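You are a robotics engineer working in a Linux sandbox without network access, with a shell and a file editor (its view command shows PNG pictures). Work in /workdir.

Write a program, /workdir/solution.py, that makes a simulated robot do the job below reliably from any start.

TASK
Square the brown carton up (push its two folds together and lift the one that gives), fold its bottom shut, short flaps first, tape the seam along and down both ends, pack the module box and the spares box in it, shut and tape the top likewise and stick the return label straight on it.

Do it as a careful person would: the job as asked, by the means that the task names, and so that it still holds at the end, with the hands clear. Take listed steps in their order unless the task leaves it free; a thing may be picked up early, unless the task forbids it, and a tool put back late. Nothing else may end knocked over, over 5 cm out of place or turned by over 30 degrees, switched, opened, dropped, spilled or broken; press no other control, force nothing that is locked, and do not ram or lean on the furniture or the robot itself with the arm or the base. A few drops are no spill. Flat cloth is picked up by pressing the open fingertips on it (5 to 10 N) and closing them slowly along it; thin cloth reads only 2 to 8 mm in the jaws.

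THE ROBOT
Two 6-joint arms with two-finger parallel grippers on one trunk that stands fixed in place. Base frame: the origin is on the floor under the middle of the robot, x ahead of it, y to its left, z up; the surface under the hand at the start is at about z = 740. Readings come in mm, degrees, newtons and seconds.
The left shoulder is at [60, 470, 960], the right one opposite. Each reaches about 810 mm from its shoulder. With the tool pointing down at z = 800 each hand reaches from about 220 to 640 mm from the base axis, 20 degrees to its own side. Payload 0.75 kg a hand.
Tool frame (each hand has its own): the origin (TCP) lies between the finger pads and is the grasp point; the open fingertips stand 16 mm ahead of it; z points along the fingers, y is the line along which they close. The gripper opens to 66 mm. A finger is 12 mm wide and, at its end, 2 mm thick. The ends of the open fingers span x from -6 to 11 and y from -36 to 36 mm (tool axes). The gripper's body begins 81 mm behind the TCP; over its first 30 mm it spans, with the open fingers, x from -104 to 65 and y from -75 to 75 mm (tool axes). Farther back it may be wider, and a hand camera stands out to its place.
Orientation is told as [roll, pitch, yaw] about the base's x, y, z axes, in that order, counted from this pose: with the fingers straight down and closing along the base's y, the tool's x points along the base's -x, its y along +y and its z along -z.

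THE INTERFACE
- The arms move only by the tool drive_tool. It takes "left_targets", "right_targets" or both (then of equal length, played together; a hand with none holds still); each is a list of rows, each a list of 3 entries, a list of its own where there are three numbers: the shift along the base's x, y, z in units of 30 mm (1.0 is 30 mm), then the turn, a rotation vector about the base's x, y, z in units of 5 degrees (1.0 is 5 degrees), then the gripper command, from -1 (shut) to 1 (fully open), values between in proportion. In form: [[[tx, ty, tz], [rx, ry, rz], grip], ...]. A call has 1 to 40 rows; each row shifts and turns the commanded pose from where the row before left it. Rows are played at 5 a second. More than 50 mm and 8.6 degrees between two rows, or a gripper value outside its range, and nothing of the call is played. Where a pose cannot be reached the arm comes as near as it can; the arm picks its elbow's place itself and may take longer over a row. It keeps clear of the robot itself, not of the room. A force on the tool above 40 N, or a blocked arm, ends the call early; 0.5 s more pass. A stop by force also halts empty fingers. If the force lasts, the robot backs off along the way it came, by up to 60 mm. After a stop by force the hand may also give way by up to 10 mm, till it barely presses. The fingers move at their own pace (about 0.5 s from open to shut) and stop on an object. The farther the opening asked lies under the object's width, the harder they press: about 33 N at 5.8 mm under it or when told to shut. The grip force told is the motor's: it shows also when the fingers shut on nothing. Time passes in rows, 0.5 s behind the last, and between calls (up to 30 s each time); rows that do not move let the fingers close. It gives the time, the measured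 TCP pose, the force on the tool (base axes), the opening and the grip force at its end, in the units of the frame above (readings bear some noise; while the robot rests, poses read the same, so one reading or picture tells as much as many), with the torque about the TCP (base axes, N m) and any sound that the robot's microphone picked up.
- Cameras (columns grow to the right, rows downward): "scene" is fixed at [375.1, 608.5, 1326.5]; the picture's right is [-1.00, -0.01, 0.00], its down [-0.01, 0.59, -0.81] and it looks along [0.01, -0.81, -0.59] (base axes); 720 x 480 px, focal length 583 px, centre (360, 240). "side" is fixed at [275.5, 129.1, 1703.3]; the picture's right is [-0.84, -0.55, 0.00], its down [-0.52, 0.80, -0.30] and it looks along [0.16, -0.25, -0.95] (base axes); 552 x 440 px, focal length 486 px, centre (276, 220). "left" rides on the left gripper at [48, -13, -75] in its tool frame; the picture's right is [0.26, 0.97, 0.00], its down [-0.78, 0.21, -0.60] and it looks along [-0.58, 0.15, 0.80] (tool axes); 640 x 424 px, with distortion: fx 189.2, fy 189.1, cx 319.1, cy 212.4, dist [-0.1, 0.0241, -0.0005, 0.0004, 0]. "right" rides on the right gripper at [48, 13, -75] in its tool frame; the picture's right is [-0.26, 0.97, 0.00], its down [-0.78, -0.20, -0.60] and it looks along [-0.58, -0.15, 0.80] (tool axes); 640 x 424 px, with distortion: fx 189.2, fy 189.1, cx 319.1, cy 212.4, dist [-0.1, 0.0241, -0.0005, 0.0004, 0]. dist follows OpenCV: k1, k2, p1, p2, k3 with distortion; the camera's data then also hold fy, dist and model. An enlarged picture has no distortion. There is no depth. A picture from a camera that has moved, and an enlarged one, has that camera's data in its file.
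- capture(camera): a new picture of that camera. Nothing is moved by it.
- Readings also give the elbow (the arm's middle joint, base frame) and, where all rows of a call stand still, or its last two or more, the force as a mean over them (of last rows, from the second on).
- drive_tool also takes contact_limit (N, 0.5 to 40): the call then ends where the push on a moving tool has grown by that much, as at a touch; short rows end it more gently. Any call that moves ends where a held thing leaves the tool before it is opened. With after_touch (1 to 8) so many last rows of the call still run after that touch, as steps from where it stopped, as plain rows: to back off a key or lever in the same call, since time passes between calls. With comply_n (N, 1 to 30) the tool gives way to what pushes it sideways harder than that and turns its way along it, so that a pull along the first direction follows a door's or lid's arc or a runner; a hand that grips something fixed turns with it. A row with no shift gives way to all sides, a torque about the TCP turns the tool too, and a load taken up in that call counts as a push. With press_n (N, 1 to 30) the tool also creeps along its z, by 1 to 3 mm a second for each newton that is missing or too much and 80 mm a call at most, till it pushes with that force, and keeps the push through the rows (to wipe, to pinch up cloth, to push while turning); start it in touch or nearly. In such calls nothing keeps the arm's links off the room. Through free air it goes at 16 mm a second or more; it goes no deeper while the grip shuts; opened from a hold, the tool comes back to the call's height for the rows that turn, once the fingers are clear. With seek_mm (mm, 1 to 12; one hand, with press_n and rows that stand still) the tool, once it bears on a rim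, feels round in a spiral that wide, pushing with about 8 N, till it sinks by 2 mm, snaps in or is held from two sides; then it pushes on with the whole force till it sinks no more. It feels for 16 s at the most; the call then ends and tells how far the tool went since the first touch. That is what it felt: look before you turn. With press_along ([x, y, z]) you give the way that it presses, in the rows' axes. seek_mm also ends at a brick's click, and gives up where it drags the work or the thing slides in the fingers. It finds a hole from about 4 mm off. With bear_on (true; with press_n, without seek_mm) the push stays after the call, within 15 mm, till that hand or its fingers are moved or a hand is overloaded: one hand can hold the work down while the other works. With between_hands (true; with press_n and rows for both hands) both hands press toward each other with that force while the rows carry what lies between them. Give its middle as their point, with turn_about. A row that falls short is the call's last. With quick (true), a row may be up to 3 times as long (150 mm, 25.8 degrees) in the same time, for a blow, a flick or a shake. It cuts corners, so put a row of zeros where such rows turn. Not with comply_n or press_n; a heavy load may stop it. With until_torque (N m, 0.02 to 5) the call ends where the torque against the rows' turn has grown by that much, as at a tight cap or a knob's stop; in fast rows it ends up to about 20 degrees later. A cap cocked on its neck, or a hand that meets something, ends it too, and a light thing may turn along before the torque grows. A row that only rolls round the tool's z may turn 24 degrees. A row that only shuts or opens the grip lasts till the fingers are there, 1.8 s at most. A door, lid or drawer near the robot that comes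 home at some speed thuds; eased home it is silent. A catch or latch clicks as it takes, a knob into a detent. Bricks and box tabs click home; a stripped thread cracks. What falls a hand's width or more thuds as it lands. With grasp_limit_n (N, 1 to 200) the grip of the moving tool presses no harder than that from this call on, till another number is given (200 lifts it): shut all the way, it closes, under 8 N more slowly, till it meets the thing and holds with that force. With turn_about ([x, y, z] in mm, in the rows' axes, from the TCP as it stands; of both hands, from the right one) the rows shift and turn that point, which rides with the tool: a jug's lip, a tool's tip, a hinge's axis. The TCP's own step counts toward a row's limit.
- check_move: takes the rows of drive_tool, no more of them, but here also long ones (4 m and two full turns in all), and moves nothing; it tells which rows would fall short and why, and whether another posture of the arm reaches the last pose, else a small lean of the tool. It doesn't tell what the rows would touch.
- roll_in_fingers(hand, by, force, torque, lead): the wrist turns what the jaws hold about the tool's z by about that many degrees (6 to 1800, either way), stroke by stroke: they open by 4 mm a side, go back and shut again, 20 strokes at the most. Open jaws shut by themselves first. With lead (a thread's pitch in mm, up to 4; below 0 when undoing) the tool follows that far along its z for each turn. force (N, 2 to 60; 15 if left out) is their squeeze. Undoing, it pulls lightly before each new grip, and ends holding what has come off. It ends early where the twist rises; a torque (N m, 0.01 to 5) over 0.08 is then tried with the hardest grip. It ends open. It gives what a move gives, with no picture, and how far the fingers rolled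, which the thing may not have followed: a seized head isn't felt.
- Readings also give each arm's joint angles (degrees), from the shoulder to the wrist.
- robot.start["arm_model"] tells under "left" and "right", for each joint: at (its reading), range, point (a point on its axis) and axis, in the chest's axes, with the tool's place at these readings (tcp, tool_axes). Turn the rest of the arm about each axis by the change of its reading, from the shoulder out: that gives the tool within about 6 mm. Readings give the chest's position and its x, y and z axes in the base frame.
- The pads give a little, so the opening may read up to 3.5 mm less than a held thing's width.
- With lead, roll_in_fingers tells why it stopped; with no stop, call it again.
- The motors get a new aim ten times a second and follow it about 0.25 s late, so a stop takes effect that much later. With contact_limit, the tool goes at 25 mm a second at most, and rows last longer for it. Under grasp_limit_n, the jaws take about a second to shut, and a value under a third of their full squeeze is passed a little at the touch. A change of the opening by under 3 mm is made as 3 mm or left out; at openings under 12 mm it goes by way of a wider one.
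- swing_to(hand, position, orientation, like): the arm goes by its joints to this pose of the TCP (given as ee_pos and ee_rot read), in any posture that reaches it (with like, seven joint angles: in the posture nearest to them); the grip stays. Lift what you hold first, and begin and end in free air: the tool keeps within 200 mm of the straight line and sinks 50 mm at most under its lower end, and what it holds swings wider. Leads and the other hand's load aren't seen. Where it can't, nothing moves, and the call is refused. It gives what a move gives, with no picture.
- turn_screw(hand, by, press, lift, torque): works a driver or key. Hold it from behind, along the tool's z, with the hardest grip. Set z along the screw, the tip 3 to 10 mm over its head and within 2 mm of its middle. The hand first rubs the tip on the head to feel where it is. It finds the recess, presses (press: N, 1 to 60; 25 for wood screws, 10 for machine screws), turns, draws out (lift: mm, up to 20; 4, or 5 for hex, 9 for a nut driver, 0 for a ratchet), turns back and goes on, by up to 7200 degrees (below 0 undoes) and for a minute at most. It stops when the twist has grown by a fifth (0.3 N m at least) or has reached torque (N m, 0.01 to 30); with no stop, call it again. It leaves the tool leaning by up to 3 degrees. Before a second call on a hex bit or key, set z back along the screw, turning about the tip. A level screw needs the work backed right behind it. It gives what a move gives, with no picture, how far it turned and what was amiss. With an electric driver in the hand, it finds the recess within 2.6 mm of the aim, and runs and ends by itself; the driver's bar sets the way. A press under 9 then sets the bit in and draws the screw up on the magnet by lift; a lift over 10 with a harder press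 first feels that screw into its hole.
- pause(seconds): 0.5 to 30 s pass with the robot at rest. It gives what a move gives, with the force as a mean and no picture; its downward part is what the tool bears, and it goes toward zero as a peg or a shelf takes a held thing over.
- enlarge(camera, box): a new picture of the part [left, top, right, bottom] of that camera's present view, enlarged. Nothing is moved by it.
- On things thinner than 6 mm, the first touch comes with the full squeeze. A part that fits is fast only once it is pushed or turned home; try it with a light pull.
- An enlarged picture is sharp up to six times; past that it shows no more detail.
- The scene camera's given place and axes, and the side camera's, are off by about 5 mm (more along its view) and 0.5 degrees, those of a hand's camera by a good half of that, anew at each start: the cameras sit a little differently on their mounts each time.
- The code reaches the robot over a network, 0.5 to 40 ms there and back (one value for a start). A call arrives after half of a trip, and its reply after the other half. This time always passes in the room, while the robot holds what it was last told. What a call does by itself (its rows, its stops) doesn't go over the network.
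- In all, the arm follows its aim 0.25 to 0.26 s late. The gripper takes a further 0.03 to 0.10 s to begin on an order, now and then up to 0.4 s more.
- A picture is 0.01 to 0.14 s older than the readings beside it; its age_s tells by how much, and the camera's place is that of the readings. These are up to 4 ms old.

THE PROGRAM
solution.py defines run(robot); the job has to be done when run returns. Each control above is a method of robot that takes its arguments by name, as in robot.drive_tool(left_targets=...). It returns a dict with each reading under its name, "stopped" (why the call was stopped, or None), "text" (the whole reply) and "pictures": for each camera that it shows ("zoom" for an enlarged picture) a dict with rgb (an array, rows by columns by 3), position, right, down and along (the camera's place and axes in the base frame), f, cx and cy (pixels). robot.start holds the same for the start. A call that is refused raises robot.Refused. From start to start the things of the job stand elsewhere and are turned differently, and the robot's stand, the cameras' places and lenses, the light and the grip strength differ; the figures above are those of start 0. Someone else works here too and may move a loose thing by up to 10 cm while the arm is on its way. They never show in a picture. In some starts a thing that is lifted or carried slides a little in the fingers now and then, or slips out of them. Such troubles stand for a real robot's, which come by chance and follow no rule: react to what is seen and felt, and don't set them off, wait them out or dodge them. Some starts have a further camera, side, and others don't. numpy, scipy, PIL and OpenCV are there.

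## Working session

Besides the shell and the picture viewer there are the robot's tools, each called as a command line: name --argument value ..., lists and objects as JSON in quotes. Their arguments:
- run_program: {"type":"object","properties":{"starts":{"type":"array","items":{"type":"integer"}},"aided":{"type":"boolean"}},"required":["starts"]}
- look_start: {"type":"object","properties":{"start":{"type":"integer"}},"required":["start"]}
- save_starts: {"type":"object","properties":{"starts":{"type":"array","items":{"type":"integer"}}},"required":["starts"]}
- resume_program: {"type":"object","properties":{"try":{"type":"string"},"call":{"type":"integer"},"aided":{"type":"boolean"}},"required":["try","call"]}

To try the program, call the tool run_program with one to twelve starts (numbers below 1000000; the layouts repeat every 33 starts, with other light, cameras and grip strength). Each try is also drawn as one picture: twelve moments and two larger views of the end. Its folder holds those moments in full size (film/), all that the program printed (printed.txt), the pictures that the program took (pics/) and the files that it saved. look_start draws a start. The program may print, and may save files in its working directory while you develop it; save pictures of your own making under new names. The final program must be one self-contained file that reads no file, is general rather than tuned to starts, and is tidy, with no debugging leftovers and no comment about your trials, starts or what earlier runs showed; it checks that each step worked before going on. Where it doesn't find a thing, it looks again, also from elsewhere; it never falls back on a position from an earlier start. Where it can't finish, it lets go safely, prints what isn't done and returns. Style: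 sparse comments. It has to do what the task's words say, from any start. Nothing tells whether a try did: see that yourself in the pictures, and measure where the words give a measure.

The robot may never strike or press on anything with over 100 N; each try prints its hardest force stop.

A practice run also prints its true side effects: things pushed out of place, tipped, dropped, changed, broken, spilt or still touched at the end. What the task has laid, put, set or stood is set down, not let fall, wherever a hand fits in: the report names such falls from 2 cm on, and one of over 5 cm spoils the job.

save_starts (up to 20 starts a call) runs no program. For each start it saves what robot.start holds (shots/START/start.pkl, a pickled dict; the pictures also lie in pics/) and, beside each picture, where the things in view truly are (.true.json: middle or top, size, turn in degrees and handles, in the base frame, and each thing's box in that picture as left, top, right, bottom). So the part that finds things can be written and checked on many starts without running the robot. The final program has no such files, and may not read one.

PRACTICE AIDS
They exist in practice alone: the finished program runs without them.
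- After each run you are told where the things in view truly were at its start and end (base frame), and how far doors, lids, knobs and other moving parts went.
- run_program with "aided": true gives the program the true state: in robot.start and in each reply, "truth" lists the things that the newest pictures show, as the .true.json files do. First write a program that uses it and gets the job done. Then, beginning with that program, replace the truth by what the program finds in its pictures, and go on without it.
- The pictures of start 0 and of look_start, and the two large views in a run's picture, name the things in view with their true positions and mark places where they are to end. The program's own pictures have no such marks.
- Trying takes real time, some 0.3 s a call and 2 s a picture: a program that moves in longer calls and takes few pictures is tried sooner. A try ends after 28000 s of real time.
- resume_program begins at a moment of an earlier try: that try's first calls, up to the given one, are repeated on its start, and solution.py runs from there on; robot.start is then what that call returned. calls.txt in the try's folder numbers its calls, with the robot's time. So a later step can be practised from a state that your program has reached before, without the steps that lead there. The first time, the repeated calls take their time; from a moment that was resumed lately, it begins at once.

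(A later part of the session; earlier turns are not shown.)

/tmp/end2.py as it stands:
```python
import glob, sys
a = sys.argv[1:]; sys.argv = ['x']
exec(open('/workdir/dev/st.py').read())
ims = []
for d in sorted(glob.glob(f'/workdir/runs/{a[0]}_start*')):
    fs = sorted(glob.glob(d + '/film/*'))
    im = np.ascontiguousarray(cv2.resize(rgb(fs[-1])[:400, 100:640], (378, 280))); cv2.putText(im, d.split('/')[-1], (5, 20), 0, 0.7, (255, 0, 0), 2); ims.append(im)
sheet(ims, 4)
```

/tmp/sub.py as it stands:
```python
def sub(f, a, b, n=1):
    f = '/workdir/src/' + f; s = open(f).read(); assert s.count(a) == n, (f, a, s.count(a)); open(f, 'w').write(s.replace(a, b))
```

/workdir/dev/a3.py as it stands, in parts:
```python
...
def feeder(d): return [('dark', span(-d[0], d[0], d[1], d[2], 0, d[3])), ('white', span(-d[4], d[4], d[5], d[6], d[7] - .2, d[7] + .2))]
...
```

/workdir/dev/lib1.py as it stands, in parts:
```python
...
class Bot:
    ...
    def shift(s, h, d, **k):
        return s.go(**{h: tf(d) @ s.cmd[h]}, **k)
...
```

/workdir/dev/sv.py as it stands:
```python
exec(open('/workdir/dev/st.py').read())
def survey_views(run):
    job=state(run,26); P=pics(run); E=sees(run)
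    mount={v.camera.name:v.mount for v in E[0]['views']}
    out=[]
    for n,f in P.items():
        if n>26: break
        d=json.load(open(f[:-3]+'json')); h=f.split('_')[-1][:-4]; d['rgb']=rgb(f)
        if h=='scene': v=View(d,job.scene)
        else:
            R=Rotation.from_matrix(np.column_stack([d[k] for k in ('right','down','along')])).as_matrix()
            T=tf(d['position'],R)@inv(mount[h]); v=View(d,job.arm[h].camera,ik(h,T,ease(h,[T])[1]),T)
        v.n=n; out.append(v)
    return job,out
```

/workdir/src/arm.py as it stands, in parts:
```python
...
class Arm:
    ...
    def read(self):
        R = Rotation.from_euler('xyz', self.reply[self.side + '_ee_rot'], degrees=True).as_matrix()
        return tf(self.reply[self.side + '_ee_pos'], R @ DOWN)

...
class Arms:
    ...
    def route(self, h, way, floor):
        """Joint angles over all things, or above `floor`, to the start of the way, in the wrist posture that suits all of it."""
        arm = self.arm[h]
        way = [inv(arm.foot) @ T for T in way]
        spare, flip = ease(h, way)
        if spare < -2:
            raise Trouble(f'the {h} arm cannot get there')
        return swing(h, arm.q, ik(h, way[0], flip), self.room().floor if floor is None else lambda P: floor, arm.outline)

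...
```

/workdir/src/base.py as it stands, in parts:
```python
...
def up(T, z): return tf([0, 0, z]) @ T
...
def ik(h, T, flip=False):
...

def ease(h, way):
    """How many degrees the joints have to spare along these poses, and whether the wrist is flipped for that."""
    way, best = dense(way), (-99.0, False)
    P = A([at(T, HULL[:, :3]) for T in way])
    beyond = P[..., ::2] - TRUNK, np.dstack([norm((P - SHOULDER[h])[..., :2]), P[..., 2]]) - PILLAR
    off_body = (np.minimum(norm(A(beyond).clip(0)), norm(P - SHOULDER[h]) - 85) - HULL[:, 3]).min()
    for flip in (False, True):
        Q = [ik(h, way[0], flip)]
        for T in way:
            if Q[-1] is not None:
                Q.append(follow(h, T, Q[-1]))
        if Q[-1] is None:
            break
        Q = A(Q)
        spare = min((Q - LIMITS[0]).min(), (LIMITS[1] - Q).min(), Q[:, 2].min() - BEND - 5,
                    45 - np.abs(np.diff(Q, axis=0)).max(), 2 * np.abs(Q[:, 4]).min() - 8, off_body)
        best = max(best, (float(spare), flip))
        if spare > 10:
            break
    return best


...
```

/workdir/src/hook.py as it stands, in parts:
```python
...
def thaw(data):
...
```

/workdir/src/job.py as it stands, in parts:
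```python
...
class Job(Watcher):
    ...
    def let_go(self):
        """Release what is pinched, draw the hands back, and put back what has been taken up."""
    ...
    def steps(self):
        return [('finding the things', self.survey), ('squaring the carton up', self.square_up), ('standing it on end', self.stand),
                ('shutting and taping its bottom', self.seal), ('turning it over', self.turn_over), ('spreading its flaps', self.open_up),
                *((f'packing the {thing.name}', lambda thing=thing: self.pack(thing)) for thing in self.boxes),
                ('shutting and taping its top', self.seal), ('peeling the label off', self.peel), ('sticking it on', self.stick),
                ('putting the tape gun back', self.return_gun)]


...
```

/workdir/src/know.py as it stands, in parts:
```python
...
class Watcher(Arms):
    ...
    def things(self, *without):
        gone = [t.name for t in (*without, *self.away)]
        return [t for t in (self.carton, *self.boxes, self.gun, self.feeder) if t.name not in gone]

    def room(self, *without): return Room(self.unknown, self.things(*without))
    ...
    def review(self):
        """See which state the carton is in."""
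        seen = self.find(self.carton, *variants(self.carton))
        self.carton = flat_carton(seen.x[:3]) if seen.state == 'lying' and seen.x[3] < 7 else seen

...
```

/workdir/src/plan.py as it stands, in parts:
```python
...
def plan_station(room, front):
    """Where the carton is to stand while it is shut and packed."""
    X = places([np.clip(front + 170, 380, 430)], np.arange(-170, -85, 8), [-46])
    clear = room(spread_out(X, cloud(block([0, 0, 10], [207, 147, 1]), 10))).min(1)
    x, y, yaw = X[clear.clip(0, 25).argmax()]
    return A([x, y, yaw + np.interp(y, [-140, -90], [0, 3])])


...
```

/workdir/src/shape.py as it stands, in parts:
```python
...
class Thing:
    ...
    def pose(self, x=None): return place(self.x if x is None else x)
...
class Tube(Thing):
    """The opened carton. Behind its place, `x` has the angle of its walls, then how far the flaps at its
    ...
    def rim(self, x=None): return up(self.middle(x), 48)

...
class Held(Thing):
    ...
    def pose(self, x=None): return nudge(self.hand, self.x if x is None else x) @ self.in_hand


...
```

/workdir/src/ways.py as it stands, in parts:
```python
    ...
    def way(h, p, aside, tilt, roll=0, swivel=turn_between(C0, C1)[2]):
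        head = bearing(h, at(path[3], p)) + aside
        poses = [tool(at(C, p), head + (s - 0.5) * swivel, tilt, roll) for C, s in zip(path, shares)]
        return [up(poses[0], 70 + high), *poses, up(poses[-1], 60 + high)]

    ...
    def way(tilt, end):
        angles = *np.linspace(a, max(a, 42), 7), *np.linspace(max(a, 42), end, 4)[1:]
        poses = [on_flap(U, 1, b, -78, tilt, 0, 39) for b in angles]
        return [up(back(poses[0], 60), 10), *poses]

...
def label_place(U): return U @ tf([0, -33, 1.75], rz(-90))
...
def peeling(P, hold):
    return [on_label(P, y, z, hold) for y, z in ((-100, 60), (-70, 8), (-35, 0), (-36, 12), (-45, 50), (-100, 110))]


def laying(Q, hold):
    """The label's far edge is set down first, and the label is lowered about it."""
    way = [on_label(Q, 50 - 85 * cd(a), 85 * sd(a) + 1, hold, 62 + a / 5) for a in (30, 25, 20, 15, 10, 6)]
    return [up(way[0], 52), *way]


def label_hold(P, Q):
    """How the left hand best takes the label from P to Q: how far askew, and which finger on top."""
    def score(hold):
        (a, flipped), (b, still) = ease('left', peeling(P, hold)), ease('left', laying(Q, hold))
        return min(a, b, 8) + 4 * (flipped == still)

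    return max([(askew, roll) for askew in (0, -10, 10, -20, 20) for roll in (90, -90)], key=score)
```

```bash
cd /workdir; cat > /tmp/g3.py <<'E'
import sys; sys.argv = ['x']
exec(open('/workdir/dev/mc.py').read())
for k in range(33):
    j = object.__new__(Job); j.__dict__.update(thaw(open(f'/workdir/dev/mc/{k}_6.pkl', 'rb').read()))
    tube = Tube('upright', j.station + [0, -2, -1], 90, [90] * 4, taped=True); P, Q = up(j.feeder.pose(), 75), label_place(tube.rim())
    hold = label_hold(P, Q); row = []
    for hd in [(askew, roll) for askew in (0, -10, 10, -20, 20) for roll in (90, -90)]:
        (a, f), (b, s) = ease('left', peeling(P, hd)), ease('left', laying(Q, hd))
        if min(a, b) > 0: row.append(f"{'*' * (hd == hold)}{hd[0]},{hd[1]}:{a:.0f}{'f' * f}/{b:.0f}{'f' * s}")
    print(k, j.station[:2], ' '.join(row))
E
python3 /tmp/g3.py | cut -c1-200
```

```text
0 [ 420. -170.] 0,90:35/19f *0,-90:35/19 -10,90:22/9f -10,-90:22/9 10,90:33/15f 10,-90:33/15 -20,90:36f/1f -20,-90:36f/1f 20,90:31/10f 20,-90:31/10
1 [ 430. -170.] 0,90:30/18f *0,-90:30/18 -10,90:32/7f -10,-90:32/7 10,90:27/15f 10,-90:27/15 -20,90:12/2f -20,-90:12/2f 20,90:23/9f 20,-90:23/9
2 [ 410. -170.] 0,90:28/19f *0,-90:28/19 -10,90:30/11 -10,-90:30/11 10,90:25/16f 10,-90:25/16 -20,90:14/1f -20,-90:14/1f 20,90:21/11f 20,-90:21/11
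3 [ 380. -170.] 0,90:32/21f *0,-90:32/21 -10,90:34/17 -10,-90:34/18 10,90:30/17f 10,-90:30/17 -20,90:17/2f -20,-90:17/2f 20,90:26/12f 20,-90:26/12
4 [ 380. -170.] 0,90:16/21f *0,-90:16/21 -10,90:21/17 -10,-90:21/18 10,90:11/17f 10,-90:11/17 -20,90:24/2f -20,-90:24/2f 20,90:2f/12f 20,-90:2f/12
5 [ 430. -170.] *0,90:8f/18f 0,-90:8f/18 -10,90:14/7f -10,-90:14/7 -20,90:19/2f -20,-90:19/2f
6 [ 380. -170.] 0,90:16/21f *0,-90:16/21 -10,90:21/17 -10,-90:21/18 10,90:10f/17f 10,-90:10f/17 -20,90:25/2f -20,-90:25/2f 20,90:1f/12f 20,-90:1f/12
7 [ 430. -170.] 0,90:22/18f *0,-90:22/18 -10,90:25/7f -10,-90:25/7 10,90:18/15f 10,-90:18/15 -20,90:27/2f -20,-90:27/2f 20,90:12/9f 20,-90:12/9
8 [ 430. -170.] *-10,90:9f/7f -10,-90:9f/7 -20,90:14/2f -20,-90:14/2f
9 [ 415. -170.] 0,90:28/19f *0,-90:28/19 -10,90:27/10f -10,-90:27/10 10,90:26/16f 10,-90:26/16 -20,90:31f/1f -20,-90:31f/1f 20,90:22/10f 20,-90:22/10
10 [ 430. -170.] 0,90:18/18f *0,-90:18/18 -10,90:21/7f -10,-90:21/7 10,90:13/15f 10,-90:13/15 -20,90:23/2f -20,-90:23/2f 20,90:7f/9f 20,-90:7f/9
11 [ 380. -170.] 0,90:37/21f *0,-90:37/21 -10,90:36/17 -10,-90:36/18 10,90:35/17f 10,-90:35/17 -20,90:30/2f -20,-90:30/2f 20,90:32/12f 20,-90:32/12
12 [ 430. -170.] 0,90:20/18f *0,-90:20/18 -10,90:24/7f -10,-90:24/7 10,90:16/15f 10,-90:16/15 -20,90:26/2f -20,-90:26/2f 20,90:10/9f 20,-90:10/9
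13 [ 380. -170.] 0,90:22/21f *0,-90:22/21 -10,90:26/17 -10,-90:26/18 10,90:17/17f 10,-90:17/17 -20,90:29/2f -20,-90:29/2f 20,90:11/12f 20,-90:11/12
14 [ 410. -170.] 0,90:37/19f *0,-90:37/19 -10,90:34/11 -10,-90:34/11 10,90:35/16f 10,-90:35/16 -20,90:17/1f -20,-90:17/1f 20,90:33/11f 20,-90:33/11
15 [ 380. -146.] 0,90:29f/14 0,-90:29f/25 -10,90:28f/19 -10,-90:28f/19 10,90:26/22f *10,-90:26/22 -20,90:22/9f -20,-90:22/9f 20,90:36/17f 20,-90:36/17
16 [ 380. -170.] 0,90:30/21f *0,-90:30/21 -10,90:33/17 -10,-90:33/18 10,90:26/17f 10,-90:26/17 -20,90:35/2f -20,-90:35/2f 20,90:22/12f 20,-90:22/12
17 [415. -90.] *0,90:33/27 0,-90:33/30 -10,90:30/22 -10,-90:30/22 10,90:30/17 10,-90:30/28 -20,90:10/18f -20,-90:10/18f 20,90:27/12 20,-90:27/24
18 [ 380. -170.] 0,90:16/21f *0,-90:17/21 -10,90:13/17 -10,-90:13/18 10,90:16/17f 10,-90:24/17 -20,90:13/2f -20,-90:13/2f 20,90:14/12f 20,-90:32/12
19 [ 415. -170.] 0,90:18/19f *0,-90:18/19 -10,90:22/10f -10,-90:22/10 10,90:12/16f 10,-90:12/16 -20,90:25/1f -20,-90:25/1f 20,90:4f/10f 20,-90:4f/10
20 [ 380. -170.] 0,90:28/21f *0,-90:28/21 -10,90:25f/17 -10,-90:25f/18 10,90:34/17f 10,-90:34/17 -20,90:24f/2f -20,-90:24f/2f 20,90:36/12f 20,-90:36/12
21 [ 415. -170.] 0,90:34/19f *0,-90:34/19 -10,90:14/10f -10,-90:14/10 10,90:33/16f 10,-90:33/16 -20,90:37f/1f -20,-90:37f/1f 20,90:31/10f 20,-90:31/10
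22 [ 380. -170.] 0,90:32/21f *0,-90:32/21 -10,90:18/17 -10,-90:18/18 10,90:37/17f 10,-90:37/17 -20,90:26f/2f -20,-90:26f/2f 20,90:35/12f 20,-90:35/12
23 [ 415. -170.] 0,90:20/19f *0,-90:20/19 -10,90:27f/10f -10,-90:27f/10 10,90:25/16f 10,-90:25/16 -20,90:18/1f -20,-90:18/1f 20,90:22/10f 20,-90:22/10
24 [ 380. -170.] 0,90:33/21f *0,-90:33/21 -10,90:35/17 -10,-90:36/18 10,90:32/17f 10,-90:32/17 -20,90:32/2f -20,-90:32/2f 20,90:29/12f 20,-90:29/12
25 [ 380. -122.] -10,90:1f/23 -10,-90:1f/23 10,90:9f/13 10,-90:9f/25 -20,90:14/14f -20,-90:14/14f 20,90:18/21f *20,-90:18/21
26 [ 430. -170.] 0,90:21/18f *0,-90:21/18 -10,90:24/7f -10,-90:24/7 10,90:16/15f 10,-90:16/15 -20,90:26/2f -20,-90:26/2f 20,90:10/9f 20,-90:10/9
27 [ 380. -170.] 0,90:35/21f *0,-90:35/21 -10,90:35/17 -10,-90:35/18 10,90:33/17f 10,-90:33/17 -20,90:16/2f -20,-90:16/2f 20,90:30/12f 20,-90:30/12
28 [ 380. -170.] 0,90:20/21f *0,-90:20/21 -10,90:25/17 -10,-90:25/18 10,90:15/17f 10,-90:15/17 -20,90:29/2f -20,-90:29/2f 20,90:9/12f 20,-90:9/12
29 [ 380. -170.] 0,90:23/21f *0,-90:23/21 -10,90:26/17 -10,-90:26/18 10,90:18/17f 10,-90:18/17 -20,90:29/2f -20,-90:29/2f 20,90:12/12f 20,-90:12/12
30 [ 415. -170.] 0,90:28/19f *0,-90:28/19 -10,90:30/10f -10,-90:30/10 10,90:24/16f 10,-90:24/16 -20,90:30/1f -20,-90:30/1f 20,90:20/10f 20,-90:20/10
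31 [ 430. -170.] 0,90:6f/18f 0,-90:6f/18 -10,90:13/7f *-10,-90:13/7 -20,90:17/2f -20,-90:17/2f
32 [ 410. -170.] 0,90:27/19f *0,-90:27/19 -10,90:30/11 -10,-90:30/11 10,90:24/16f 10,-90:24/16 -20,90:30/1f -20,-90:30/1f 20,90:19/11f 20,-90:19/11
```

```bash
cd /workdir; grep -n "^def ik" -A22 src/base.py; grep -n "enter(0\|enter(U\|enter(Q\|enter(tube\|enter(floor" src/*.py
```

```text
105:def ik(h, T, flip=False):
106-    s = SIGN[h]
107-    w = T[:3, 3] - HAND * T[:3, 2] - SHOULDER[h]
108-    d = norm(w)
109-    if not 100 < d < UPPER + FORE - 0.5:
110-        return None
111-    head, slope = np.degrees(np.arctan2([w[1], np.hypot(w[0], w[1])], [w[0], w[2]]))
112-    a, b = np.degrees(np.arccos([(UPPER**2 + d**2 - FORE**2) / (2 * UPPER * d),
113-                                 (UPPER**2 + FORE**2 - d**2) / (2 * UPPER * FORE)]))
114-    M = (rz(head) @ ry(slope - a + 180 - b)).T @ T[:3, :3]
115-    q4, q5, q6 = np.degrees(np.arctan2([M[1, 2], np.hypot(M[0, 2], M[1, 2]), M[2, 1]], [M[0, 2], M[2, 2], -M[2, 0]]))
116-    if flip:
117-        q4, q5, q6 = wrap(q4 + 180), -q5, wrap(q6 + 180)
118-    return A([s * head, slope - a - BEND, 180 - b + BEND, s * q4, q5, s * q6])
119-
120-
121-def follow(h, T, q0):
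122-    """The joint angles for T that lie nearest to q0."""
123-    q = ik(h, T)
124-    if q is None:
125-        return None
126-    both = q, q * [1, 1, 1, 1, -1, 1] + [0, 0, 0, 180, 0, 180]
127-    return min((q0 + wrap(c - q0) for c in both), key=lambda c: np.abs(c - q0).sum())
src/job.py:271:        self.enter(U[2, 3] + 20, left=way)
src/job.py:289:        self.enter(tube.rim()[2, 3] + 20, **{h: [back(on(a - 15), 65), on(a - 15), on(90)]})
src/job.py:553:        self.enter(Q[2, 3], right=[over_label(Q, places[0], 60), over_label(Q, places[-1], 0)])
src/know.py:30:            self.enter(floor, **{h: [eye([*p, BENCH + higher], *r)] for h, (p, *r) in zip(HANDS, pair)})
src/know.py:126:                self.enter(0, **ways)
```

```bash
cd /workdir/src; PYTHONPATH=/tmp python3 - <<'E'
from sub import sub
sub('base.py', "def ease(h, way):", "def ease(h, way, flips=(False, True)):")
sub('base.py', "    for flip in (False, True):\n        Q = [ik(h, way[0], flip)]", "    for flip in flips:\n        Q = [ik(h, way[0], flip)]")
sub('arm.py', '''        """Joint angles over all things, or above `floor`, to the start of the way, in the wrist posture that suits all of it."""''',
 '''        """Joint angles over all things, or above `floor`, to the start of the way, in the wrist posture that suits all of it.
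        A floor of 0 is for a short step, in which the posture stays."""''')
sub('arm.py', "        spare, flip = ease(h, way)\n", "        spare, flip = ease(h, way, [arm.q[4] < 0]) if floor == 0 else ease(h, way)\n")
E
cd ..; grep -n "ease" src/hook.py dev/sv.py dev/st.py | head; pkill -f mc.py; (timeout 560 python3 dev/dry3.py 3 5 8 31 10 15 17 25 0 4 6 > /tmp/e1.txt 2>&1 &); timeout 560 python3 dev/dry3.py 4 5 8 31 10 15 17 25 1 18 19 > /tmp/e2.txt 2>&1; sleep 20; cat /tmp/e1.txt /tmp/e2.txt | cut -c1-200
```

```text
dev/sv.py:12:            T=tf(d['position'],R)@inv(mount[h]); v=View(d,job.arm[h].camera,ik(h,T,ease(h,[T])[1]),T)
5 [5 0] 5 [ 430. -170.  -46.] carries 5 drags 1 []   ok 402
8 [5 5] 10 [ 430. -170.  -46.] carries 5 drags 1 []   ok 401
31 [5 0] 5 [ 430. -170.  -46.] carries 5 drags 1 []   ok 397
10 [5 5] 5 [ 430. -170.  -46.] carries 5 drags 1 []   ok 400
15 [5 0] 5 [ 380. -146.  -46.] carries 6 drags 1 []   ok 422
17 [ 5 -5] 5 [420. -90. -43.] carries 5 drags 1 []   ok 412
25 [5 5] 10 [ 380.  -122.   -44.9] carries 5 drags 1 []   ok 399
0 [5 5] 5 [ 425. -170.  -46.] carries 5 drags 1 []   ok 393
4 [ 5 -5] 10 [ 380. -170.  -46.] carries 5 drags 1 []   ok 390
6 [ 5 -5] 5 [ 380. -170.  -46.] carries 4 drags 1 []   ok 377
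5 [-5  5] -10 [ 430. -170.  -46.] carries 5 drags 1 []   ok 401
8 [-5  0] -5 [ 430. -170.  -46.] carries 5 drags 1 []   ok 406
31 [-5 -5] -10 [ 430. -170.  -46.] carries 4 drags 1 []   ok 380
10 [-5  0] -5 [ 430. -170.  -46.] carries 5 drags 1 []   ok 403
15 [-5  0] -10 [ 380. -146.  -46.] carries 5 drags 1 []   ok 408
17 [-5  5] -5 [410. -90. -43.] carries 5 drags 1 []   ok 409
25 [-5  0] -10 [ 380.  -122.   -44.9] carries 5 drags 1 []   ok 397
1 [-5  5] -5 [ 430. -170.  -46.] carries 4 drags 1 []   ok 383
18 [-5  5] -5 [ 380. -170.  -46.] carries 0 drags 0 []   TROUBLE 1 there is no place for the module box square_up:147 make_room:135 clear_away:112 park:102
19 [-5  5] -10 [ 405. -170.  -46.] carries 5 drags 1 []   ok 402
```

```bash
cd /workdir; cat > dev/mc2.py <<'E'
# python3 dev/mc2.py seed n [layouts]: calibration-sized errors in what the survey found; steps run dry with their retries
import sys
a = sys.argv[1:]; sys.argv = ['x']
exec(open('/workdir/dev/mc.py').read())
from scipy import ndimage as _n
for seed in range(int(a[0]), int(a[0]) + int(a[1])):
    for k in (map(int, a[2:]) if a[2:] else range(33)):
        rng = np.random.default_rng([k, seed]); t0 = time.time()
        j = object.__new__(Job); j.__dict__.update(thaw(open(f'/workdir/dev/mc/{k}_1.pkl', 'rb').read()))
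        d = rng.choice([-5, 0, 5], 2); df = d[0] + rng.choice([-5, 0, 5])
        j.unknown = _n.shift(j.unknown, tuple(d // 5), order=0, mode='nearest'); j.front += df
        for t in j.things(): t.x = t.x + np.r_[d + rng.normal(0, 2, 2), rng.normal(0, 1)]
        j.station = plan_station(j.room(j.carton, *j.boxes), j.front)
        f = io.StringIO(); out = []; res = 'ok'
        with contextlib.redirect_stdout(f):
            for i, (name, step) in list(enumerate(j.steps()))[1:]:
                for j.attempt in range(8):
                    try:
                        if j.attempt: j.let_go(); j.review()
                        step(); break
                    except Trouble as why: out.append(f'{i}:{why}')
                else: res = 'FAIL'; break
        print(k, seed, res, d, df, out[:1], len(out), [l.strip()[:50] for l in f.getvalue().splitlines() if 'gap' in l], flush=True)
E
(timeout 3000 python3 dev/mc2.py 0 3 > /tmp/n1.txt 2>&1 &); timeout 560 python3 dev/mc2.py 10 20 18 > /tmp/n2.txt 2>&1; cat /tmp/n2.txt | cut -c1-200; grep -c ok /tmp/n1.txt; grep -v "\[\] 0 \[\]" /tmp/n1.txt
```

```text
18 10 ok [ 5 -5] 5 [] 0 []
18 11 ok [0 0] 0 [] 0 []
18 12 ok [0 0] 5 [] 0 []
18 13 ok [0 5] 0 [] 0 []
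18 14 ok [-5  5] -10 ['1:there is no place for the module box'] 1 []
18 15 ok [-5  0] -5 [] 0 []
18 16 ok [-5  5] 0 [] 0 []
18 17 ok [0 0] 0 [] 0 []
18 18 ok [5 5] 10 [] 0 []
18 19 ok [-5  0] -10 [] 0 []
18 20 ok [ 0 -5] -5 ['1:the left arm cannot get there'] 1 []
18 21 ok [ 5 -5] 5 [] 0 []
18 22 ok [5 5] 5 [] 0 []
18 23 ok [ 0 -5] -5 [] 0 []
18 24 ok [-5  0] -10 ['1:there is no place for the module box'] 1 []
18 25 ok [-5 -5] -5 [] 0 []
18 26 ok [-5  0] -10 ['1:the left arm cannot get there'] 1 []
18 27 ok [5 5] 10 [] 0 []
18 28 ok [5 5] 0 [] 0 []
18 29 ok [-5  0] -10 [] 0 []
13
Traceback (most recent call last):
  File "/workdir/dev/mc2.py", line 12, in <module>
    for t in j.things(): t.x = t.x + np.r_[d + rng.normal(0, 2, 2), rng.normal(0, 1)]
                               ~~~~^~~~~~~~~~~~~~~~~~~~~~~~~~~~~~~~~~~~~~~~~~~~~~~~~~
ValueError: operands could not be broadcast together with shapes (8,) (3,) 
```

```bash
cd /workdir; sed -i 's/for t in j.things(): t.x = t.x + np.r_\[d + rng.normal(0, 2, 2), rng.normal(0, 1)\]/for t in j.things(): t.x = t.x + np.r_[d + rng.normal(0, 2, 2), rng.normal(0, 1), np.zeros(len(t.x) - 3)]/' dev/mc2.py; (timeout 3000 python3 dev/mc2.py 0 4 > /tmp/n1.txt 2>&1 &); src/build.sh base.py view.py shape.py see.py arm.py ways.py plan.py know.py job.py; cp solution.py keep/final_v5.py; python3 -c "import solution"
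```

```text
(no output)
```

run_program --starts '[262,233,234,235,237,238]'

```text
start 262: the program ran to its end; ended at 1162 s after 643 calls; force stops 0; side effects: none; picture: runs/152_start262/film.png
truly, at the start (base frame, mm): brown carton middle [486.0, -153.0, 742.0], turned -113.0 degrees; module box middle [463.0, 73.0, 755.0], turned 143.0 degrees; brown carton inside top [447.0, -137.0, 813.0], turned -113.0 degrees; spares box middle [481.0, 255.0, 756.0], turned 93.0 degrees; return label middle [610.0, 60.0, 815.0], turned -78.0 degrees; brown carton back bottom flap middle [354.0, -249.0, 751.0], turned to 0.0 degrees (shut 90.0, open 0.0); brown carton front bottom flap middle [409.0, -120.0, 742.0], turned to 0.0 degrees (shut 90.0, open 0.0); brown carton back wall middle [431.0, -282.0, 751.0], turned to 178.0 degrees (shut 90.0, open 0.0); brown carton left bottom flap middle [424.0, -94.0, 748.0], turned to 0.0 degrees (shut 90.0, open 0.0); brown carton left wall middle [497.0, -125.0, 748.0], turned to 2.0 degrees (shut 90.0, open 0.0); brown carton back top flap middle [508.0, -315.0, 751.0], turned to 0.0 degrees (shut 90.0, open 0.0); brown carton right top flap middle [493.0, -341.0, 744.0], turned to -0.0 degrees (shut 90.0, open 0.0); brown carton front top flap middle [563.0, -186.0, 742.0], turned to 0.0 degrees (shut 90.0, open 0.0); brown carton left top flap middle [571.0, -157.0, 748.0], turned to 0.0 degrees (shut 90.0, open 0.0); power socket middle [425.0, 360.0, 749.0], turned 3.0 degrees; label feeder middle [642.0, 67.0, 777.0], turned -78.0 degrees
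truly, at the end (base frame, mm): brown carton middle [486.0, -120.0, 790.0], turned -47.0 degrees; module box middle [433.0, -169.0, 762.0], turned 133.0 degrees; brown carton inside top [433.0, -169.0, 748.0], turned -47.0 degrees; spares box middle [432.0, -171.0, 793.0], turned 133.0 degrees; return label middle [409.0, -189.0, 840.0], turned -137.0 degrees; brown carton left top flap middle [387.0, -120.0, 834.0], turned to 89.9 degrees (shut 90.0, open 0.0); brown carton back top flap middle [406.0, -193.0, 838.0], turned to 90.3 degrees (shut 90.0, open 0.0); brown carton front top flap middle [459.0, -144.0, 838.0], turned to 90.2 degrees (shut 90.0, open 0.0); brown carton left wall middle [363.0, -94.0, 790.0], turned to 90.3 degrees (shut 90.0, open 0.0); brown carton back wall middle [380.0, -217.0, 790.0], turned to 89.7 degrees (shut 90.0, open 0.0); brown carton right top flap middle [478.0, -217.0, 834.0], turned to 89.9 degrees (shut 90.0, open 0.0); brown carton left bottom flap middle [387.0, -120.0, 745.0], turned to 89.7 degrees (shut 90.0, open 0.0); brown carton right wall middle [502.0, -243.0, 790.0], turned to 90.3 degrees (shut 90.0, open 0.0); brown carton back bottom flap middle [406.0, -193.0, 742.0], turned to 90.0 degrees (shut 90.0, open 0.0); brown carton front bottom flap middle [459.0, -144.0, 742.0], turned to 90.0 degrees (shut 90.0, open 0.0); label feeder middle [642.0, 67.0, 777.0], turned -78.0 degrees
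truly, parts that move: brown carton back bottom flap turns from 90 (shut) to 0 (open) degrees: 0 at the start, -0.6 to 90.4 on the way, 90 at the end; brown carton front bottom flap turns from 90 (shut) to 0 (open) degrees: 0 at the start, -0.1 to 90.4 on the way, 90 at the end; brown carton back wall turns from 90 (shut) to 0 (open) degrees: 178 at the start, 45 to 178 on the way, 89.7 at the end; brown carton left bottom flap turns from 90 (shut) to 0 (open) degrees: 0 at the start, 0 to 109.5 on the way, 89.7 at the end; brown carton left wall turns from 90 (shut) to 0 (open) degrees: 2 at the start, 2 to 135 on the way, 90.3 at the end; brown carton back top flap turns from 90 (shut) to 0 (open) degrees: 0 at the start, -57.8 to 90.4 on the way, 90.3 at the end; brown carton right top flap turns from 90 (shut) to 0 (open) degrees: -0 at the start, -0 to 105.7 on the way, 89.9 at the end; brown carton front top flap turns from 90 (shut) to 0 (open) degrees: 0 at the start, -56.1 to 90.4 on the way, 90.2 at the end

start 233: the program ran to its end; ended at 1336 s after 750 calls; force stops 0; side effects: none; picture: runs/152_start233/film.png
truly, at the start (base frame, mm): brown carton middle [378.0, -168.0, 742.0], turned -40.0 degrees; module box middle [423.0, 44.0, 755.0], turned 16.0 degrees; brown carton inside top [351.0, -201.0, 813.0], turned -40.0 degrees; spares box middle [375.0, 216.0, 756.0], turned -129.0 degrees; return label middle [575.0, 125.0, 815.0], turned -97.0 degrees; brown carton back wall middle [485.0, -258.0, 751.0], turned to 178.0 degrees (shut 90.0, open 0.0); brown carton back bottom flap middle [432.0, -322.0, 751.0], turned to 0.0 degrees (shut 90.0, open 0.0); brown carton front bottom flap middle [324.0, -233.0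, 742.0], turned to 0.0 degrees (shut 90.0, open 0.0); brown carton left wall middle [355.0, -149.0, 748.0], turned to 2.0 degrees (shut 90.0, open 0.0); brown carton left bottom flap middle [303.0, -211.0, 748.0], turned to 0.0 degrees (shut 90.0, open 0.0); brown carton right bottom flap middle [457.0, -339.0, 744.0], turned to -0.0 degrees (shut 90.0, open 0.0); brown carton back top flap middle [539.0, -193.0, 751.0], turned to 0.0 degrees (shut 90.0, open 0.0); brown carton front top flap middle [431.0, -104.0, 742.0], turned to 0.0 degrees (shut 90.0, open 0.0); brown carton left top flap middle [406.0, -88.0, 748.0], turned to 0.0 degrees (shut 90.0, open 0.0); brown carton right top flap middle [560.0, -216.0, 744.0], turned to -0.0 degrees (shut 90.0, open 0.0); blue tape gun middle [497.0, -484.0, 769.0], turned 22.0 degrees
truly, at the end (base frame, mm): brown carton middle [464.0, -116.0, 790.0], turned -46.0 degrees; module box middle [410.0, -166.0, 762.0], turned 134.0 degrees; brown carton inside top [412.0, -166.0, 748.0], turned -46.0 degrees; spares box middle [411.0, -165.0, 793.0], turned -47.0 degrees; return label middle [384.0, -187.0, 840.0], turned -136.0 degrees; brown carton left top flap middle [365.0, -118.0, 834.0], turned to 89.9 degrees (shut 90.0, open 0.0); brown carton back top flap middle [384.0, -189.0, 838.0], turned to 90.2 degrees (shut 90.0, open 0.0); brown carton front top flap middle [438.0, -141.0, 838.0], turned to 90.2 degrees (shut 90.0, open 0.0); brown carton left wall middle [341.0, -91.0, 790.0], turned to 90.8 degrees (shut 90.0, open 0.0); brown carton back wall middle [359.0, -214.0, 790.0], turned to 89.2 degrees (shut 90.0, open 0.0); brown carton right top flap middle [458.0, -212.0, 834.0], turned to 89.9 degrees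 (shut 90.0, open 0.0); brown carton left bottom flap middle [365.0, -118.0, 745.0], turned to 89.7 degrees (shut 90.0, open 0.0); brown carton right wall middle [482.0, -239.0, 790.0], turned to 90.8 degrees (shut 90.0, open 0.0); brown carton back bottom flap middle [384.0, -189.0, 742.0], turned to 90.0 degrees (shut 90.0, open 0.0); brown carton front bottom flap middle [438.0, -141.0, 742.0], turned to 90.0 degrees (shut 90.0, open 0.0); blue tape gun middle [499.0, -484.0, 769.0], turned 23.0 degrees
truly, parts that move: brown carton back wall turns from 90 (shut) to 0 (open) degrees: 178 at the start, 45 to 178 on the way, 89.2 at the end; brown carton back bottom flap turns from 90 (shut) to 0 (open) degrees: 0 at the start, 0 to 90.4 on the way, 90 at the end; brown carton front bottom flap turns from 90 (shut) to 0 (open) degrees: 0 at the start, 0 to 90.4 on the way, 90 at the end; brown carton left wall turns from 90 (shut) to 0 (open) degrees: 2 at the start, 2 to 135 on the way, 90.8 at the end; brown carton left bottom flap turns from 90 (shut) to 0 (open) degrees: 0 at the start, 0 to 109.2 on the way, 89.7 at the end; brown carton right bottom flap turns from 90 (shut) to 0 (open) degrees: -0 at the start, -0 to 107.5 on the way, 89.7 at the end; brown carton back top flap turns from 90 (shut) to 0 (open) degrees: 0 at the start, -59.6 to 90.4 on the way, 90.2 at the end; brown carton front top flap turns from 90 (shut) to 0 (open) degrees: 0 at the start, -56.6 to 90.4 on the way, 90.2 at the end
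Trouble with squaring the carton up: stopped in row 6 (left hand): the held thing left the tool; the commanded pose is now the measured one
Trouble with packing the spares box: the spares box has moved

start 234: the program ran to its end; ended at 1192 s after 650 calls; force stops 0; side effects: none; picture: runs/152_start234/film.png
truly, at the start (base frame, mm): brown carton middle [384.0, -143.0, 742.0], turned -80.0 degrees; module box middle [240.0, 130.0, 755.0], turned -74.0 degrees; brown carton inside top [342.0, -151.0, 813.0], turned -80.0 degrees; spares box middle [359.0, 167.0, 756.0], turned -24.0 degrees; return label middle [470.0, 93.0, 815.0], turned -104.0 degrees; label feeder middle [502.0, 85.0, 777.0], turned -104.0 degrees; brown carton left bottom flap middle [300.0, -128.0, 748.0], turned to 0.0 degrees (shut 90.0, open 0.0); brown carton front bottom flap middle [301.0, -158.0, 742.0], turned to 0.0 degrees (shut 90.0, open 0.0); brown carton left wall middle [378.0, -114.0, 748.0], turned to 2.0 degrees (shut 90.0, open 0.0); brown carton back bottom flap middle [326.0, -296.0, 751.0], turned to 0.0 degrees (shut 90.0, open 0.0); brown carton back wall middle [409.0, -281.0, 751.0], turned to 178.0 degrees (shut 90.0, open 0.0); brown carton left top flap middle [457.0, -100.0, 748.0], turned to 0.0 degrees (shut 90.0, open 0.0); brown carton right bottom flap middle [335.0, -325.0, 744.0], turned to -0.0 degrees (shut 90.0, open 0.0); brown carton front top flap middle [466.0, -128.0, 742.0], turned to 0.0 degrees (shut 90.0, open 0.0); brown carton right wall middle [414.0, -311.0, 744.0], turned to 2.0 degrees (shut 90.0, open 0.0); power socket middle [325.0, 360.0, 749.0], turned 3.0 degrees
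truly, at the end (base frame, mm): brown carton middle [425.0, -119.0, 790.0], turned -45.0 degrees; module box middle [375.0, -171.0, 762.0], turned 135.0 degrees; brown carton inside top [375.0, -170.0, 748.0], turned -45.0 degrees; spares box middle [373.0, -168.0, 793.0], turned -45.0 degrees; return label middle [351.0, -192.0, 840.0], turned -134.0 degrees; brown carton left top flap middle [327.0, -123.0, 834.0], turned to 89.9 degrees (shut 90.0, open 0.0); brown carton back top flap middle [348.0, -194.0, 838.0], turned to 90.3 degrees (shut 90.0, open 0.0); brown carton front top flap middle [400.0, -144.0, 838.0], turned to 90.2 degrees (shut 90.0, open 0.0); brown carton left wall middle [302.0, -98.0, 790.0], turned to 90.5 degrees (shut 90.0, open 0.0); brown carton back wall middle [323.0, -220.0, 790.0], turned to 89.5 degrees (shut 90.0, open 0.0); brown carton right top flap middle [422.0, -215.0, 834.0], turned to 89.9 degrees (shut 90.0, open 0.0); brown carton left bottom flap middle [327.0, -123.0, 745.0], turned to 89.7 degrees (shut 90.0, open 0.0); brown carton right wall middle [447.0, -241.0, 790.0], turned to 90.5 degrees (shut 90.0, open 0.0); brown carton back bottom flap middle [348.0, -194.0, 742.0], turned to 90.0 degrees (shut 90.0, open 0.0); brown carton front bottom flap middle [400.0, -144.0, 742.0], turned to 90.0 degrees (shut 90.0, open 0.0); label feeder middle [502.0, 85.0, 777.0], turned -104.0 degrees
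truly, parts that move: brown carton left bottom flap turns from 90 (shut) to 0 (open) degrees: 0 at the start, 0 to 107.6 on the way, 89.7 at the end; brown carton front bottom flap turns from 90 (shut) to 0 (open) degrees: 0 at the start, 0 to 90.4 on the way, 90 at the end; brown carton left wall turns from 90 (shut) to 0 (open) degrees: 2 at the start, 2 to 135 on the way, 90.5 at the end; brown carton back bottom flap turns from 90 (shut) to 0 (open) degrees: 0 at the start, 0 to 90.4 on the way, 90 at the end; brown carton back wall turns from 90 (shut) to 0 (open) degrees: 178 at the start, 45 to 178 on the way, 89.5 at the end; brown carton left top flap turns from 90 (shut) to 0 (open) degrees: 0 at the start, 0 to 108.7 on the way, 89.9 at the end; brown carton right bottom flap turns from 90 (shut) to 0 (open) degrees: -0 at the start, -0 to 106.8 on the way, 89.7 at the end; brown carton front top flap turns from 90 (shut) to 0 (open) degrees: 0 at the start, -57.1 to 90.4 on the way, 90.2 at the end

start 235: the program ran to its end; ended at 1148 s after 634 calls; force stops 0; side effects: none; picture: runs/152_start235/film.png
truly, at the start (base frame, mm): brown carton middle [301.0, -203.0, 742.0], turned -77.0 degrees; module box middle [337.0, 5.0, 755.0], turned 178.0 degrees; brown carton inside top [260.0, -213.0, 813.0], turned -77.0 degrees; spares box middle [446.0, 172.0, 756.0], turned 170.0 degrees; return label middle [508.0, 25.0, 815.0], turned -86.0 degrees; brown carton back top flap middle [415.0, -320.0, 751.0], turned to 0.0 degrees (shut 90.0, open 0.0); brown carton right top flap middle [418.0, -351.0, 744.0], turned to -0.0 degrees (shut 90.0, open 0.0); brown carton back wall middle [333.0, -340.0, 751.0], turned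 to 178.0 degrees (shut 90.0, open 0.0); brown carton right wall middle [340.0, -369.0, 744.0], turned to 2.0 degrees (shut 90.0, open 0.0); brown carton back bottom flap middle [251.0, -359.0, 751.0], turned to 0.0 degrees (shut 90.0, open 0.0); brown carton right bottom flap middle [262.0, -387.0, 744.0], turned to -0.0 degrees (shut 90.0, open 0.0); blue tape gun middle [501.0, -562.0, 769.0], turned 4.0 degrees; brown carton front top flap middle [383.0, -184.0, 742.0], turned to 0.0 degrees (shut 90.0, open 0.0); brown carton left top flap middle [372.0, -156.0, 748.0], turned to 0.0 degrees (shut 90.0, open 0.0); brown carton left wall middle [295.0, -174.0, 748.0], turned to 2.0 degrees (shut 90.0, open 0.0); brown carton front bottom flap middle [220.0, -222.0, 742.0], turned to 0.0 degrees (shut 90.0, open 0.0)
truly, at the end (base frame, mm): brown carton middle [427.0, -121.0, 790.0], turned -47.0 degrees; module box middle [374.0, -168.0, 762.0], turned 132.0 degrees; brown carton inside top [375.0, -170.0, 748.0], turned -47.0 degrees; spares box middle [371.0, -168.0, 793.0], turned 133.0 degrees; return label middle [350.0, -190.0, 840.0], turned -136.0 degrees; brown carton left top flap middle [329.0, -121.0, 834.0], turned to 89.9 degrees (shut 90.0, open 0.0); brown carton back top flap middle [347.0, -193.0, 838.0], turned to 90.2 degrees (shut 90.0, open 0.0); brown carton front top flap middle [401.0, -145.0, 838.0], turned to 90.2 degrees (shut 90.0, open 0.0); brown carton left wall middle [305.0, -95.0, 790.0], turned to 90.7 degrees (shut 90.0, open 0.0); brown carton back wall middle [321.0, -218.0, 790.0], turned to 89.3 degrees (shut 90.0, open 0.0); brown carton right top flap middle [420.0, -217.0, 834.0], turned to 89.9 degrees (shut 90.0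, open 0.0); brown carton left bottom flap middle [329.0, -121.0, 745.0], turned to 89.7 degrees (shut 90.0, open 0.0); brown carton right wall middle [443.0, -244.0, 790.0], turned to 90.7 degrees (shut 90.0, open 0.0); brown carton back bottom flap middle [347.0, -193.0, 742.0], turned to 90.0 degrees (shut 90.0, open 0.0); brown carton right bottom flap middle [420.0, -217.0, 745.0], turned to 89.7 degrees (shut 90.0, open 0.0); label feeder middle [541.0, 27.0, 777.0], turned -86.0 degrees
truly, parts that move: brown carton back top flap turns from 90 (shut) to 0 (open) degrees: 0 at the start, -59.2 to 90.4 on the way, 90.2 at the end; brown carton right top flap turns from 90 (shut) to 0 (open) degrees: -0 at the start, -1.4 to 105.1 on the way, 89.9 at the end; brown carton back wall turns from 90 (shut) to 0 (open) degrees: 178 at the start, 45 to 178 on the way, 89.3 at the end; brown carton right wall turns from 90 (shut) to 0 (open) degrees: 2 at the start, 2 to 135 on the way, 90.7 at the end; brown carton back bottom flap turns from 90 (shut) to 0 (open) degrees: 0 at the start, 0 to 90.4 on the way, 90 at the end; brown carton right bottom flap turns from 90 (shut) to 0 (open) degrees: -0 at the start, -0 to 107.8 on the way, 89.7 at the end; brown carton front top flap turns from 90 (shut) to 0 (open) degrees: 0 at the start, -56.7 to 90.4 on the way, 90.2 at the end; brown carton left top flap turns from 90 (shut) to 0 (open) degrees: 0 at the start, 0 to 106.6 on the way, 89.9 at the end

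start 237: the program ran to its end; ended at 1402 s after 777 calls; force stops 1, the hardest at 49 N; side effects: none; picture: runs/152_start237/film.png
truly, at the start (base frame, mm): brown carton middle [412.0, -171.0, 742.0], turned -133.0 degrees; module box middle [279.0, 4.0, 755.0], turned 14.0 degrees; brown carton inside top [382.0, -142.0, 813.0], turned -133.0 degrees; spares box middle [323.0, 116.0, 756.0], turned 84.0 degrees; return label middle [462.0, 28.0, 815.0], turned -81.0 degrees; brown carton back top flap middle [377.0, -330.0, 751.0], turned to 0.0 degrees (shut 90.0, open 0.0); brown carton front top flap middle [473.0, -229.0, 742.0], turned to 0.0 degrees (shut 90.0, open 0.0); brown carton right top flap middle [353.0, -349.0, 744.0], turned to -0.0 degrees (shut 90.0, open 0.0); brown carton left top flap middle [491.0, -204.0, 748.0], turned to 0.0 degrees (shut 90.0, open 0.0); leaflet middle [695.0, -242.0, 873.0], turned -89.0 degrees; blue tape gun middle [396.0, -548.0, 769.0], turned 18.0 degrees; brown carton back wall middle [316.0, -272.0, 751.0], turned to 178.0 degrees (shut 90.0, open 0.0); label feeder middle [494.0, 33.0, 777.0], turned -81.0 degrees; brown carton right wall middle [295.0, -294.0, 744.0], turned to 2.0 degrees (shut 90.0, open 0.0); brown carton left wall middle [433.0, -149.0, 748.0], turned to 2.0 degrees (shut 90.0, open 0.0); brown carton left bottom flap middle [375.0, -94.0, 748.0], turned to 0.0 degrees (shut 90.0, open 0.0)
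truly, at the end (base frame, mm): brown carton middle [435.0, -116.0, 790.0], turned -47.0 degrees; module box middle [383.0, -166.0, 762.0], turned -47.0 degrees; brown carton inside top [383.0, -165.0, 748.0], turned -47.0 degrees; spares box middle [379.0, -160.0, 793.0], turned 133.0 degrees; return label middle [358.0, -183.0, 840.0], turned -137.0 degrees; brown carton left top flap middle [337.0, -116.0, 834.0], turned to 89.9 degrees (shut 90.0, open 0.0); brown carton back top flap middle [356.0, -189.0, 838.0], turned to 90.2 degrees (shut 90.0, open 0.0); brown carton front top flap middle [409.0, -140.0, 838.0], turned to 90.2 degrees (shut 90.0, open 0.0); brown carton left wall middle [313.0, -90.0, 790.0], turned to 90.0 degrees (shut 90.0, open 0.0); brown carton back wall middle [330.0, -213.0, 790.0], turned to 90.0 degrees (shut 90.0, open 0.0); brown carton right top flap middle [428.0, -213.0, 834.0], turned to 89.9 degrees (shut 90.0, open 0.0); brown carton left bottom flap middle [337.0, -116.0, 745.0], turned to 89.7 degrees (shut 90.0, open 0.0); brown carton right wall middle [452.0, -239.0, 790.0], turned to 90.0 degrees (shut 90.0, open 0.0); brown carton back bottom flap middle [356.0, -189.0, 742.0], turned to 90.0 degrees (shut 90.0, open 0.0); brown carton front bottom flap middle [409.0, -140.0, 742.0], turned to 90.0 degrees (shut 90.0, open 0.0); label feeder middle [494.0, 33.0, 777.0], turned -81.0 degrees
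truly, parts that move: brown carton back top flap turns from 90 (shut) to 0 (open) degrees: 0 at the start, -59.7 to 90.4 on the way, 90.2 at the end; brown carton front top flap turns from 90 (shut) to 0 (open) degrees: 0 at the start, -57.4 to 90.4 on the way, 90.2 at the end; brown carton right top flap turns from 90 (shut) to 0 (open) degrees: -0 at the start, -0.1 to 106.3 on the way, 89.9 at the end; brown carton left top flap turns from 90 (shut) to 0 (open) degrees: 0 at the start, 0 to 108.3 on the way, 89.9 at the end; brown carton back wall turns from 90 (shut) to 0 (open) degrees: 178 at the start, 45 to 178 on the way, 90 at the end; brown carton right wall turns from 90 (shut) to 0 (open) degrees: 2 at the start, 2 to 135 on the way, 90 at the end; brown carton left wall turns from 90 (shut) to 0 (open) degrees: 2 at the start, 2 to 135 on the way, 90 at the end; brown carton left bottom flap turns from 90 (shut) to 0 (open) degrees: 0 at the start, 0 to 109.3 on the way, 89.7 at the end
Trouble with shutting and taping its bottom: stopped in row 2 (right hand): the force on the tool passed its limit at 49 N (the readings are from after the stop); the commanded pose is now the measured one
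Trouble with packing the spares box: stopped in row 7 (left hand): the held thing left the tool; the commanded pose is now the measured one

start 238: the program ran to its end; ended at 1309 s after 733 calls; force stops 0; side effects: none; picture: runs/152_start238/film.png
truly, at the start (base frame, mm): module box middle [420.0, 45.0, 755.0], turned 0.0 degrees; brown carton inside top [479.0, -138.0, 813.0], turned -107.0 degrees; spares box middle [351.0, 172.0, 756.0], turned 121.0 degrees; return label middle [583.0, 100.0, 815.0], turned -90.0 degrees; brown carton back bottom flap middle [399.0, -260.0, 751.0], turned to 0.0 degrees (shut 90.0, open 0.0); brown carton right bottom flap middle [394.0, -290.0, 744.0], turned to -0.0 degrees (shut 90.0, open 0.0); brown carton front bottom flap middle [439.0, -126.0, 742.0], turned to 0.0 degrees (shut 90.0, open 0.0); brown carton back wall middle [480.0, -284.0, 751.0], turned to 178.0 degrees (shut 90.0, open 0.0); brown carton left bottom flap middle [451.0, -98.0, 748.0], turned to 0.0 degrees (shut 90.0, open 0.0); brown carton right wall middle [471.0, -313.0, 744.0], turned to 2.0 degrees (shut 90.0, open 0.0); brown carton left wall middle [528.0, -121.0, 748.0], turned to 2.0 degrees (shut 90.0, open 0.0); brown carton back top flap middle [560.0, -308.0, 751.0], turned to 0.0 degrees (shut 90.0, open 0.0); brown carton right top flap middle [548.0, -336.0, 744.0], turned to -0.0 degrees (shut 90.0, open 0.0); brown carton front top flap middle [600.0, -174.0, 742.0], turned to 0.0 degrees (shut 90.0, open 0.0); brown carton left top flap middle [605.0, -144.0, 748.0], turned to 0.0 degrees (shut 90.0, open 0.0); label feeder middle [616.0, 100.0, 777.0], turned -90.0 degrees
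truly, at the end (base frame, mm): brown carton middle [485.0, -118.0, 790.0], turned -47.0 degrees; module box middle [431.0, -168.0, 762.0], turned 132.0 degrees; brown carton inside top [433.0, -167.0, 748.0], turned -47.0 degrees; spares box middle [429.0, -167.0, 793.0], turned 132.0 degrees; return label middle [407.0, -187.0, 840.0], turned -137.0 degrees; blue tape gun middle [505.0, -500.0, 769.0], turned 5.0 degrees; power socket middle [425.0, 360.0, 749.0], turned 3.0 degrees; capacitor middle [420.0, 415.0, 753.0], turned -95.0 degrees; guide pin middle [490.0, 360.0, 753.0], turned -87.0 degrees; magnet foot middle [485.0, 415.0, 750.0], turned -88.0 degrees; capacitor middle [420.0, 475.0, 753.0], turned -92.0 degrees; guide pin middle [550.0, 360.0, 753.0], turned -95.0 degrees; magnet foot middle [545.0, 415.0, 750.0], turned -86.0 degrees; magnet foot middle [485.0, 475.0, 750.0], turned -89.0 degrees; brown carton right top flap middle [477.0, -214.0, 834.0], turned to 89.9 degrees (shut 90.0, open 0.0); magnet foot middle [545.0, 475.0, 750.0], turned -90.0 degrees
truly, parts that move: brown carton back bottom flap turns from 90 (shut) to 0 (open) degrees: 0 at the start, 0 to 90.4 on the way, 90 at the end; brown carton right bottom flap turns from 90 (shut) to 0 (open) degrees: -0 at the start, -0 to 107.8 on the way, 89.7 at the end; brown carton front bottom flap turns from 90 (shut) to 0 (open) degrees: 0 at the start, 0 to 90.4 on the way, 90 at the end; brown carton back wall turns from 90 (shut) to 0 (open) degrees: 178 at the start, 45 to 178 on the way, 89 at the end; brown carton left bottom flap turns from 90 (shut) to 0 (open) degrees: 0 at the start, 0 to 109.3 on the way, 89.7 at the end; brown carton right wall turns from 90 (shut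) to 0 (open) degrees: 2 at the start, 2 to 135 on the way, 91 at the end; brown carton left wall turns from 90 (shut) to 0 (open) degrees: 2 at the start, 2 to 135 on the way, 91 at the end; brown carton back top flap turns from 90 (shut) to 0 (open) degrees: 0 at the start, -58.8 to 90.4 on the way, 90.3 at the end
Trouble with shutting and taping its bottom: stopped in row 3 (right hand): the held thing left the tool; the commanded pose is now the measured one
Trouble with packing the module box: the module box has moved
```

```bash
cd /workdir; python3 /tmp/end2.py 152; grep -c " ok " /tmp/n1.txt; grep -v "\[\] 0 \[\]" /tmp/n1.txt | cut -c1-200; ls runs/152_start237/film; grep -n -i "stop" runs/152_start237/calls.txt | head
```

```text
132
00_0s.png
01_228s.png
02_459s.png
03_749s.png
04_891s.png
05_965s.png
06_1075s.png
07_1158s.png
08_1271s.png
09_1319s.png
10_1344s.png
11_1402s.png
```

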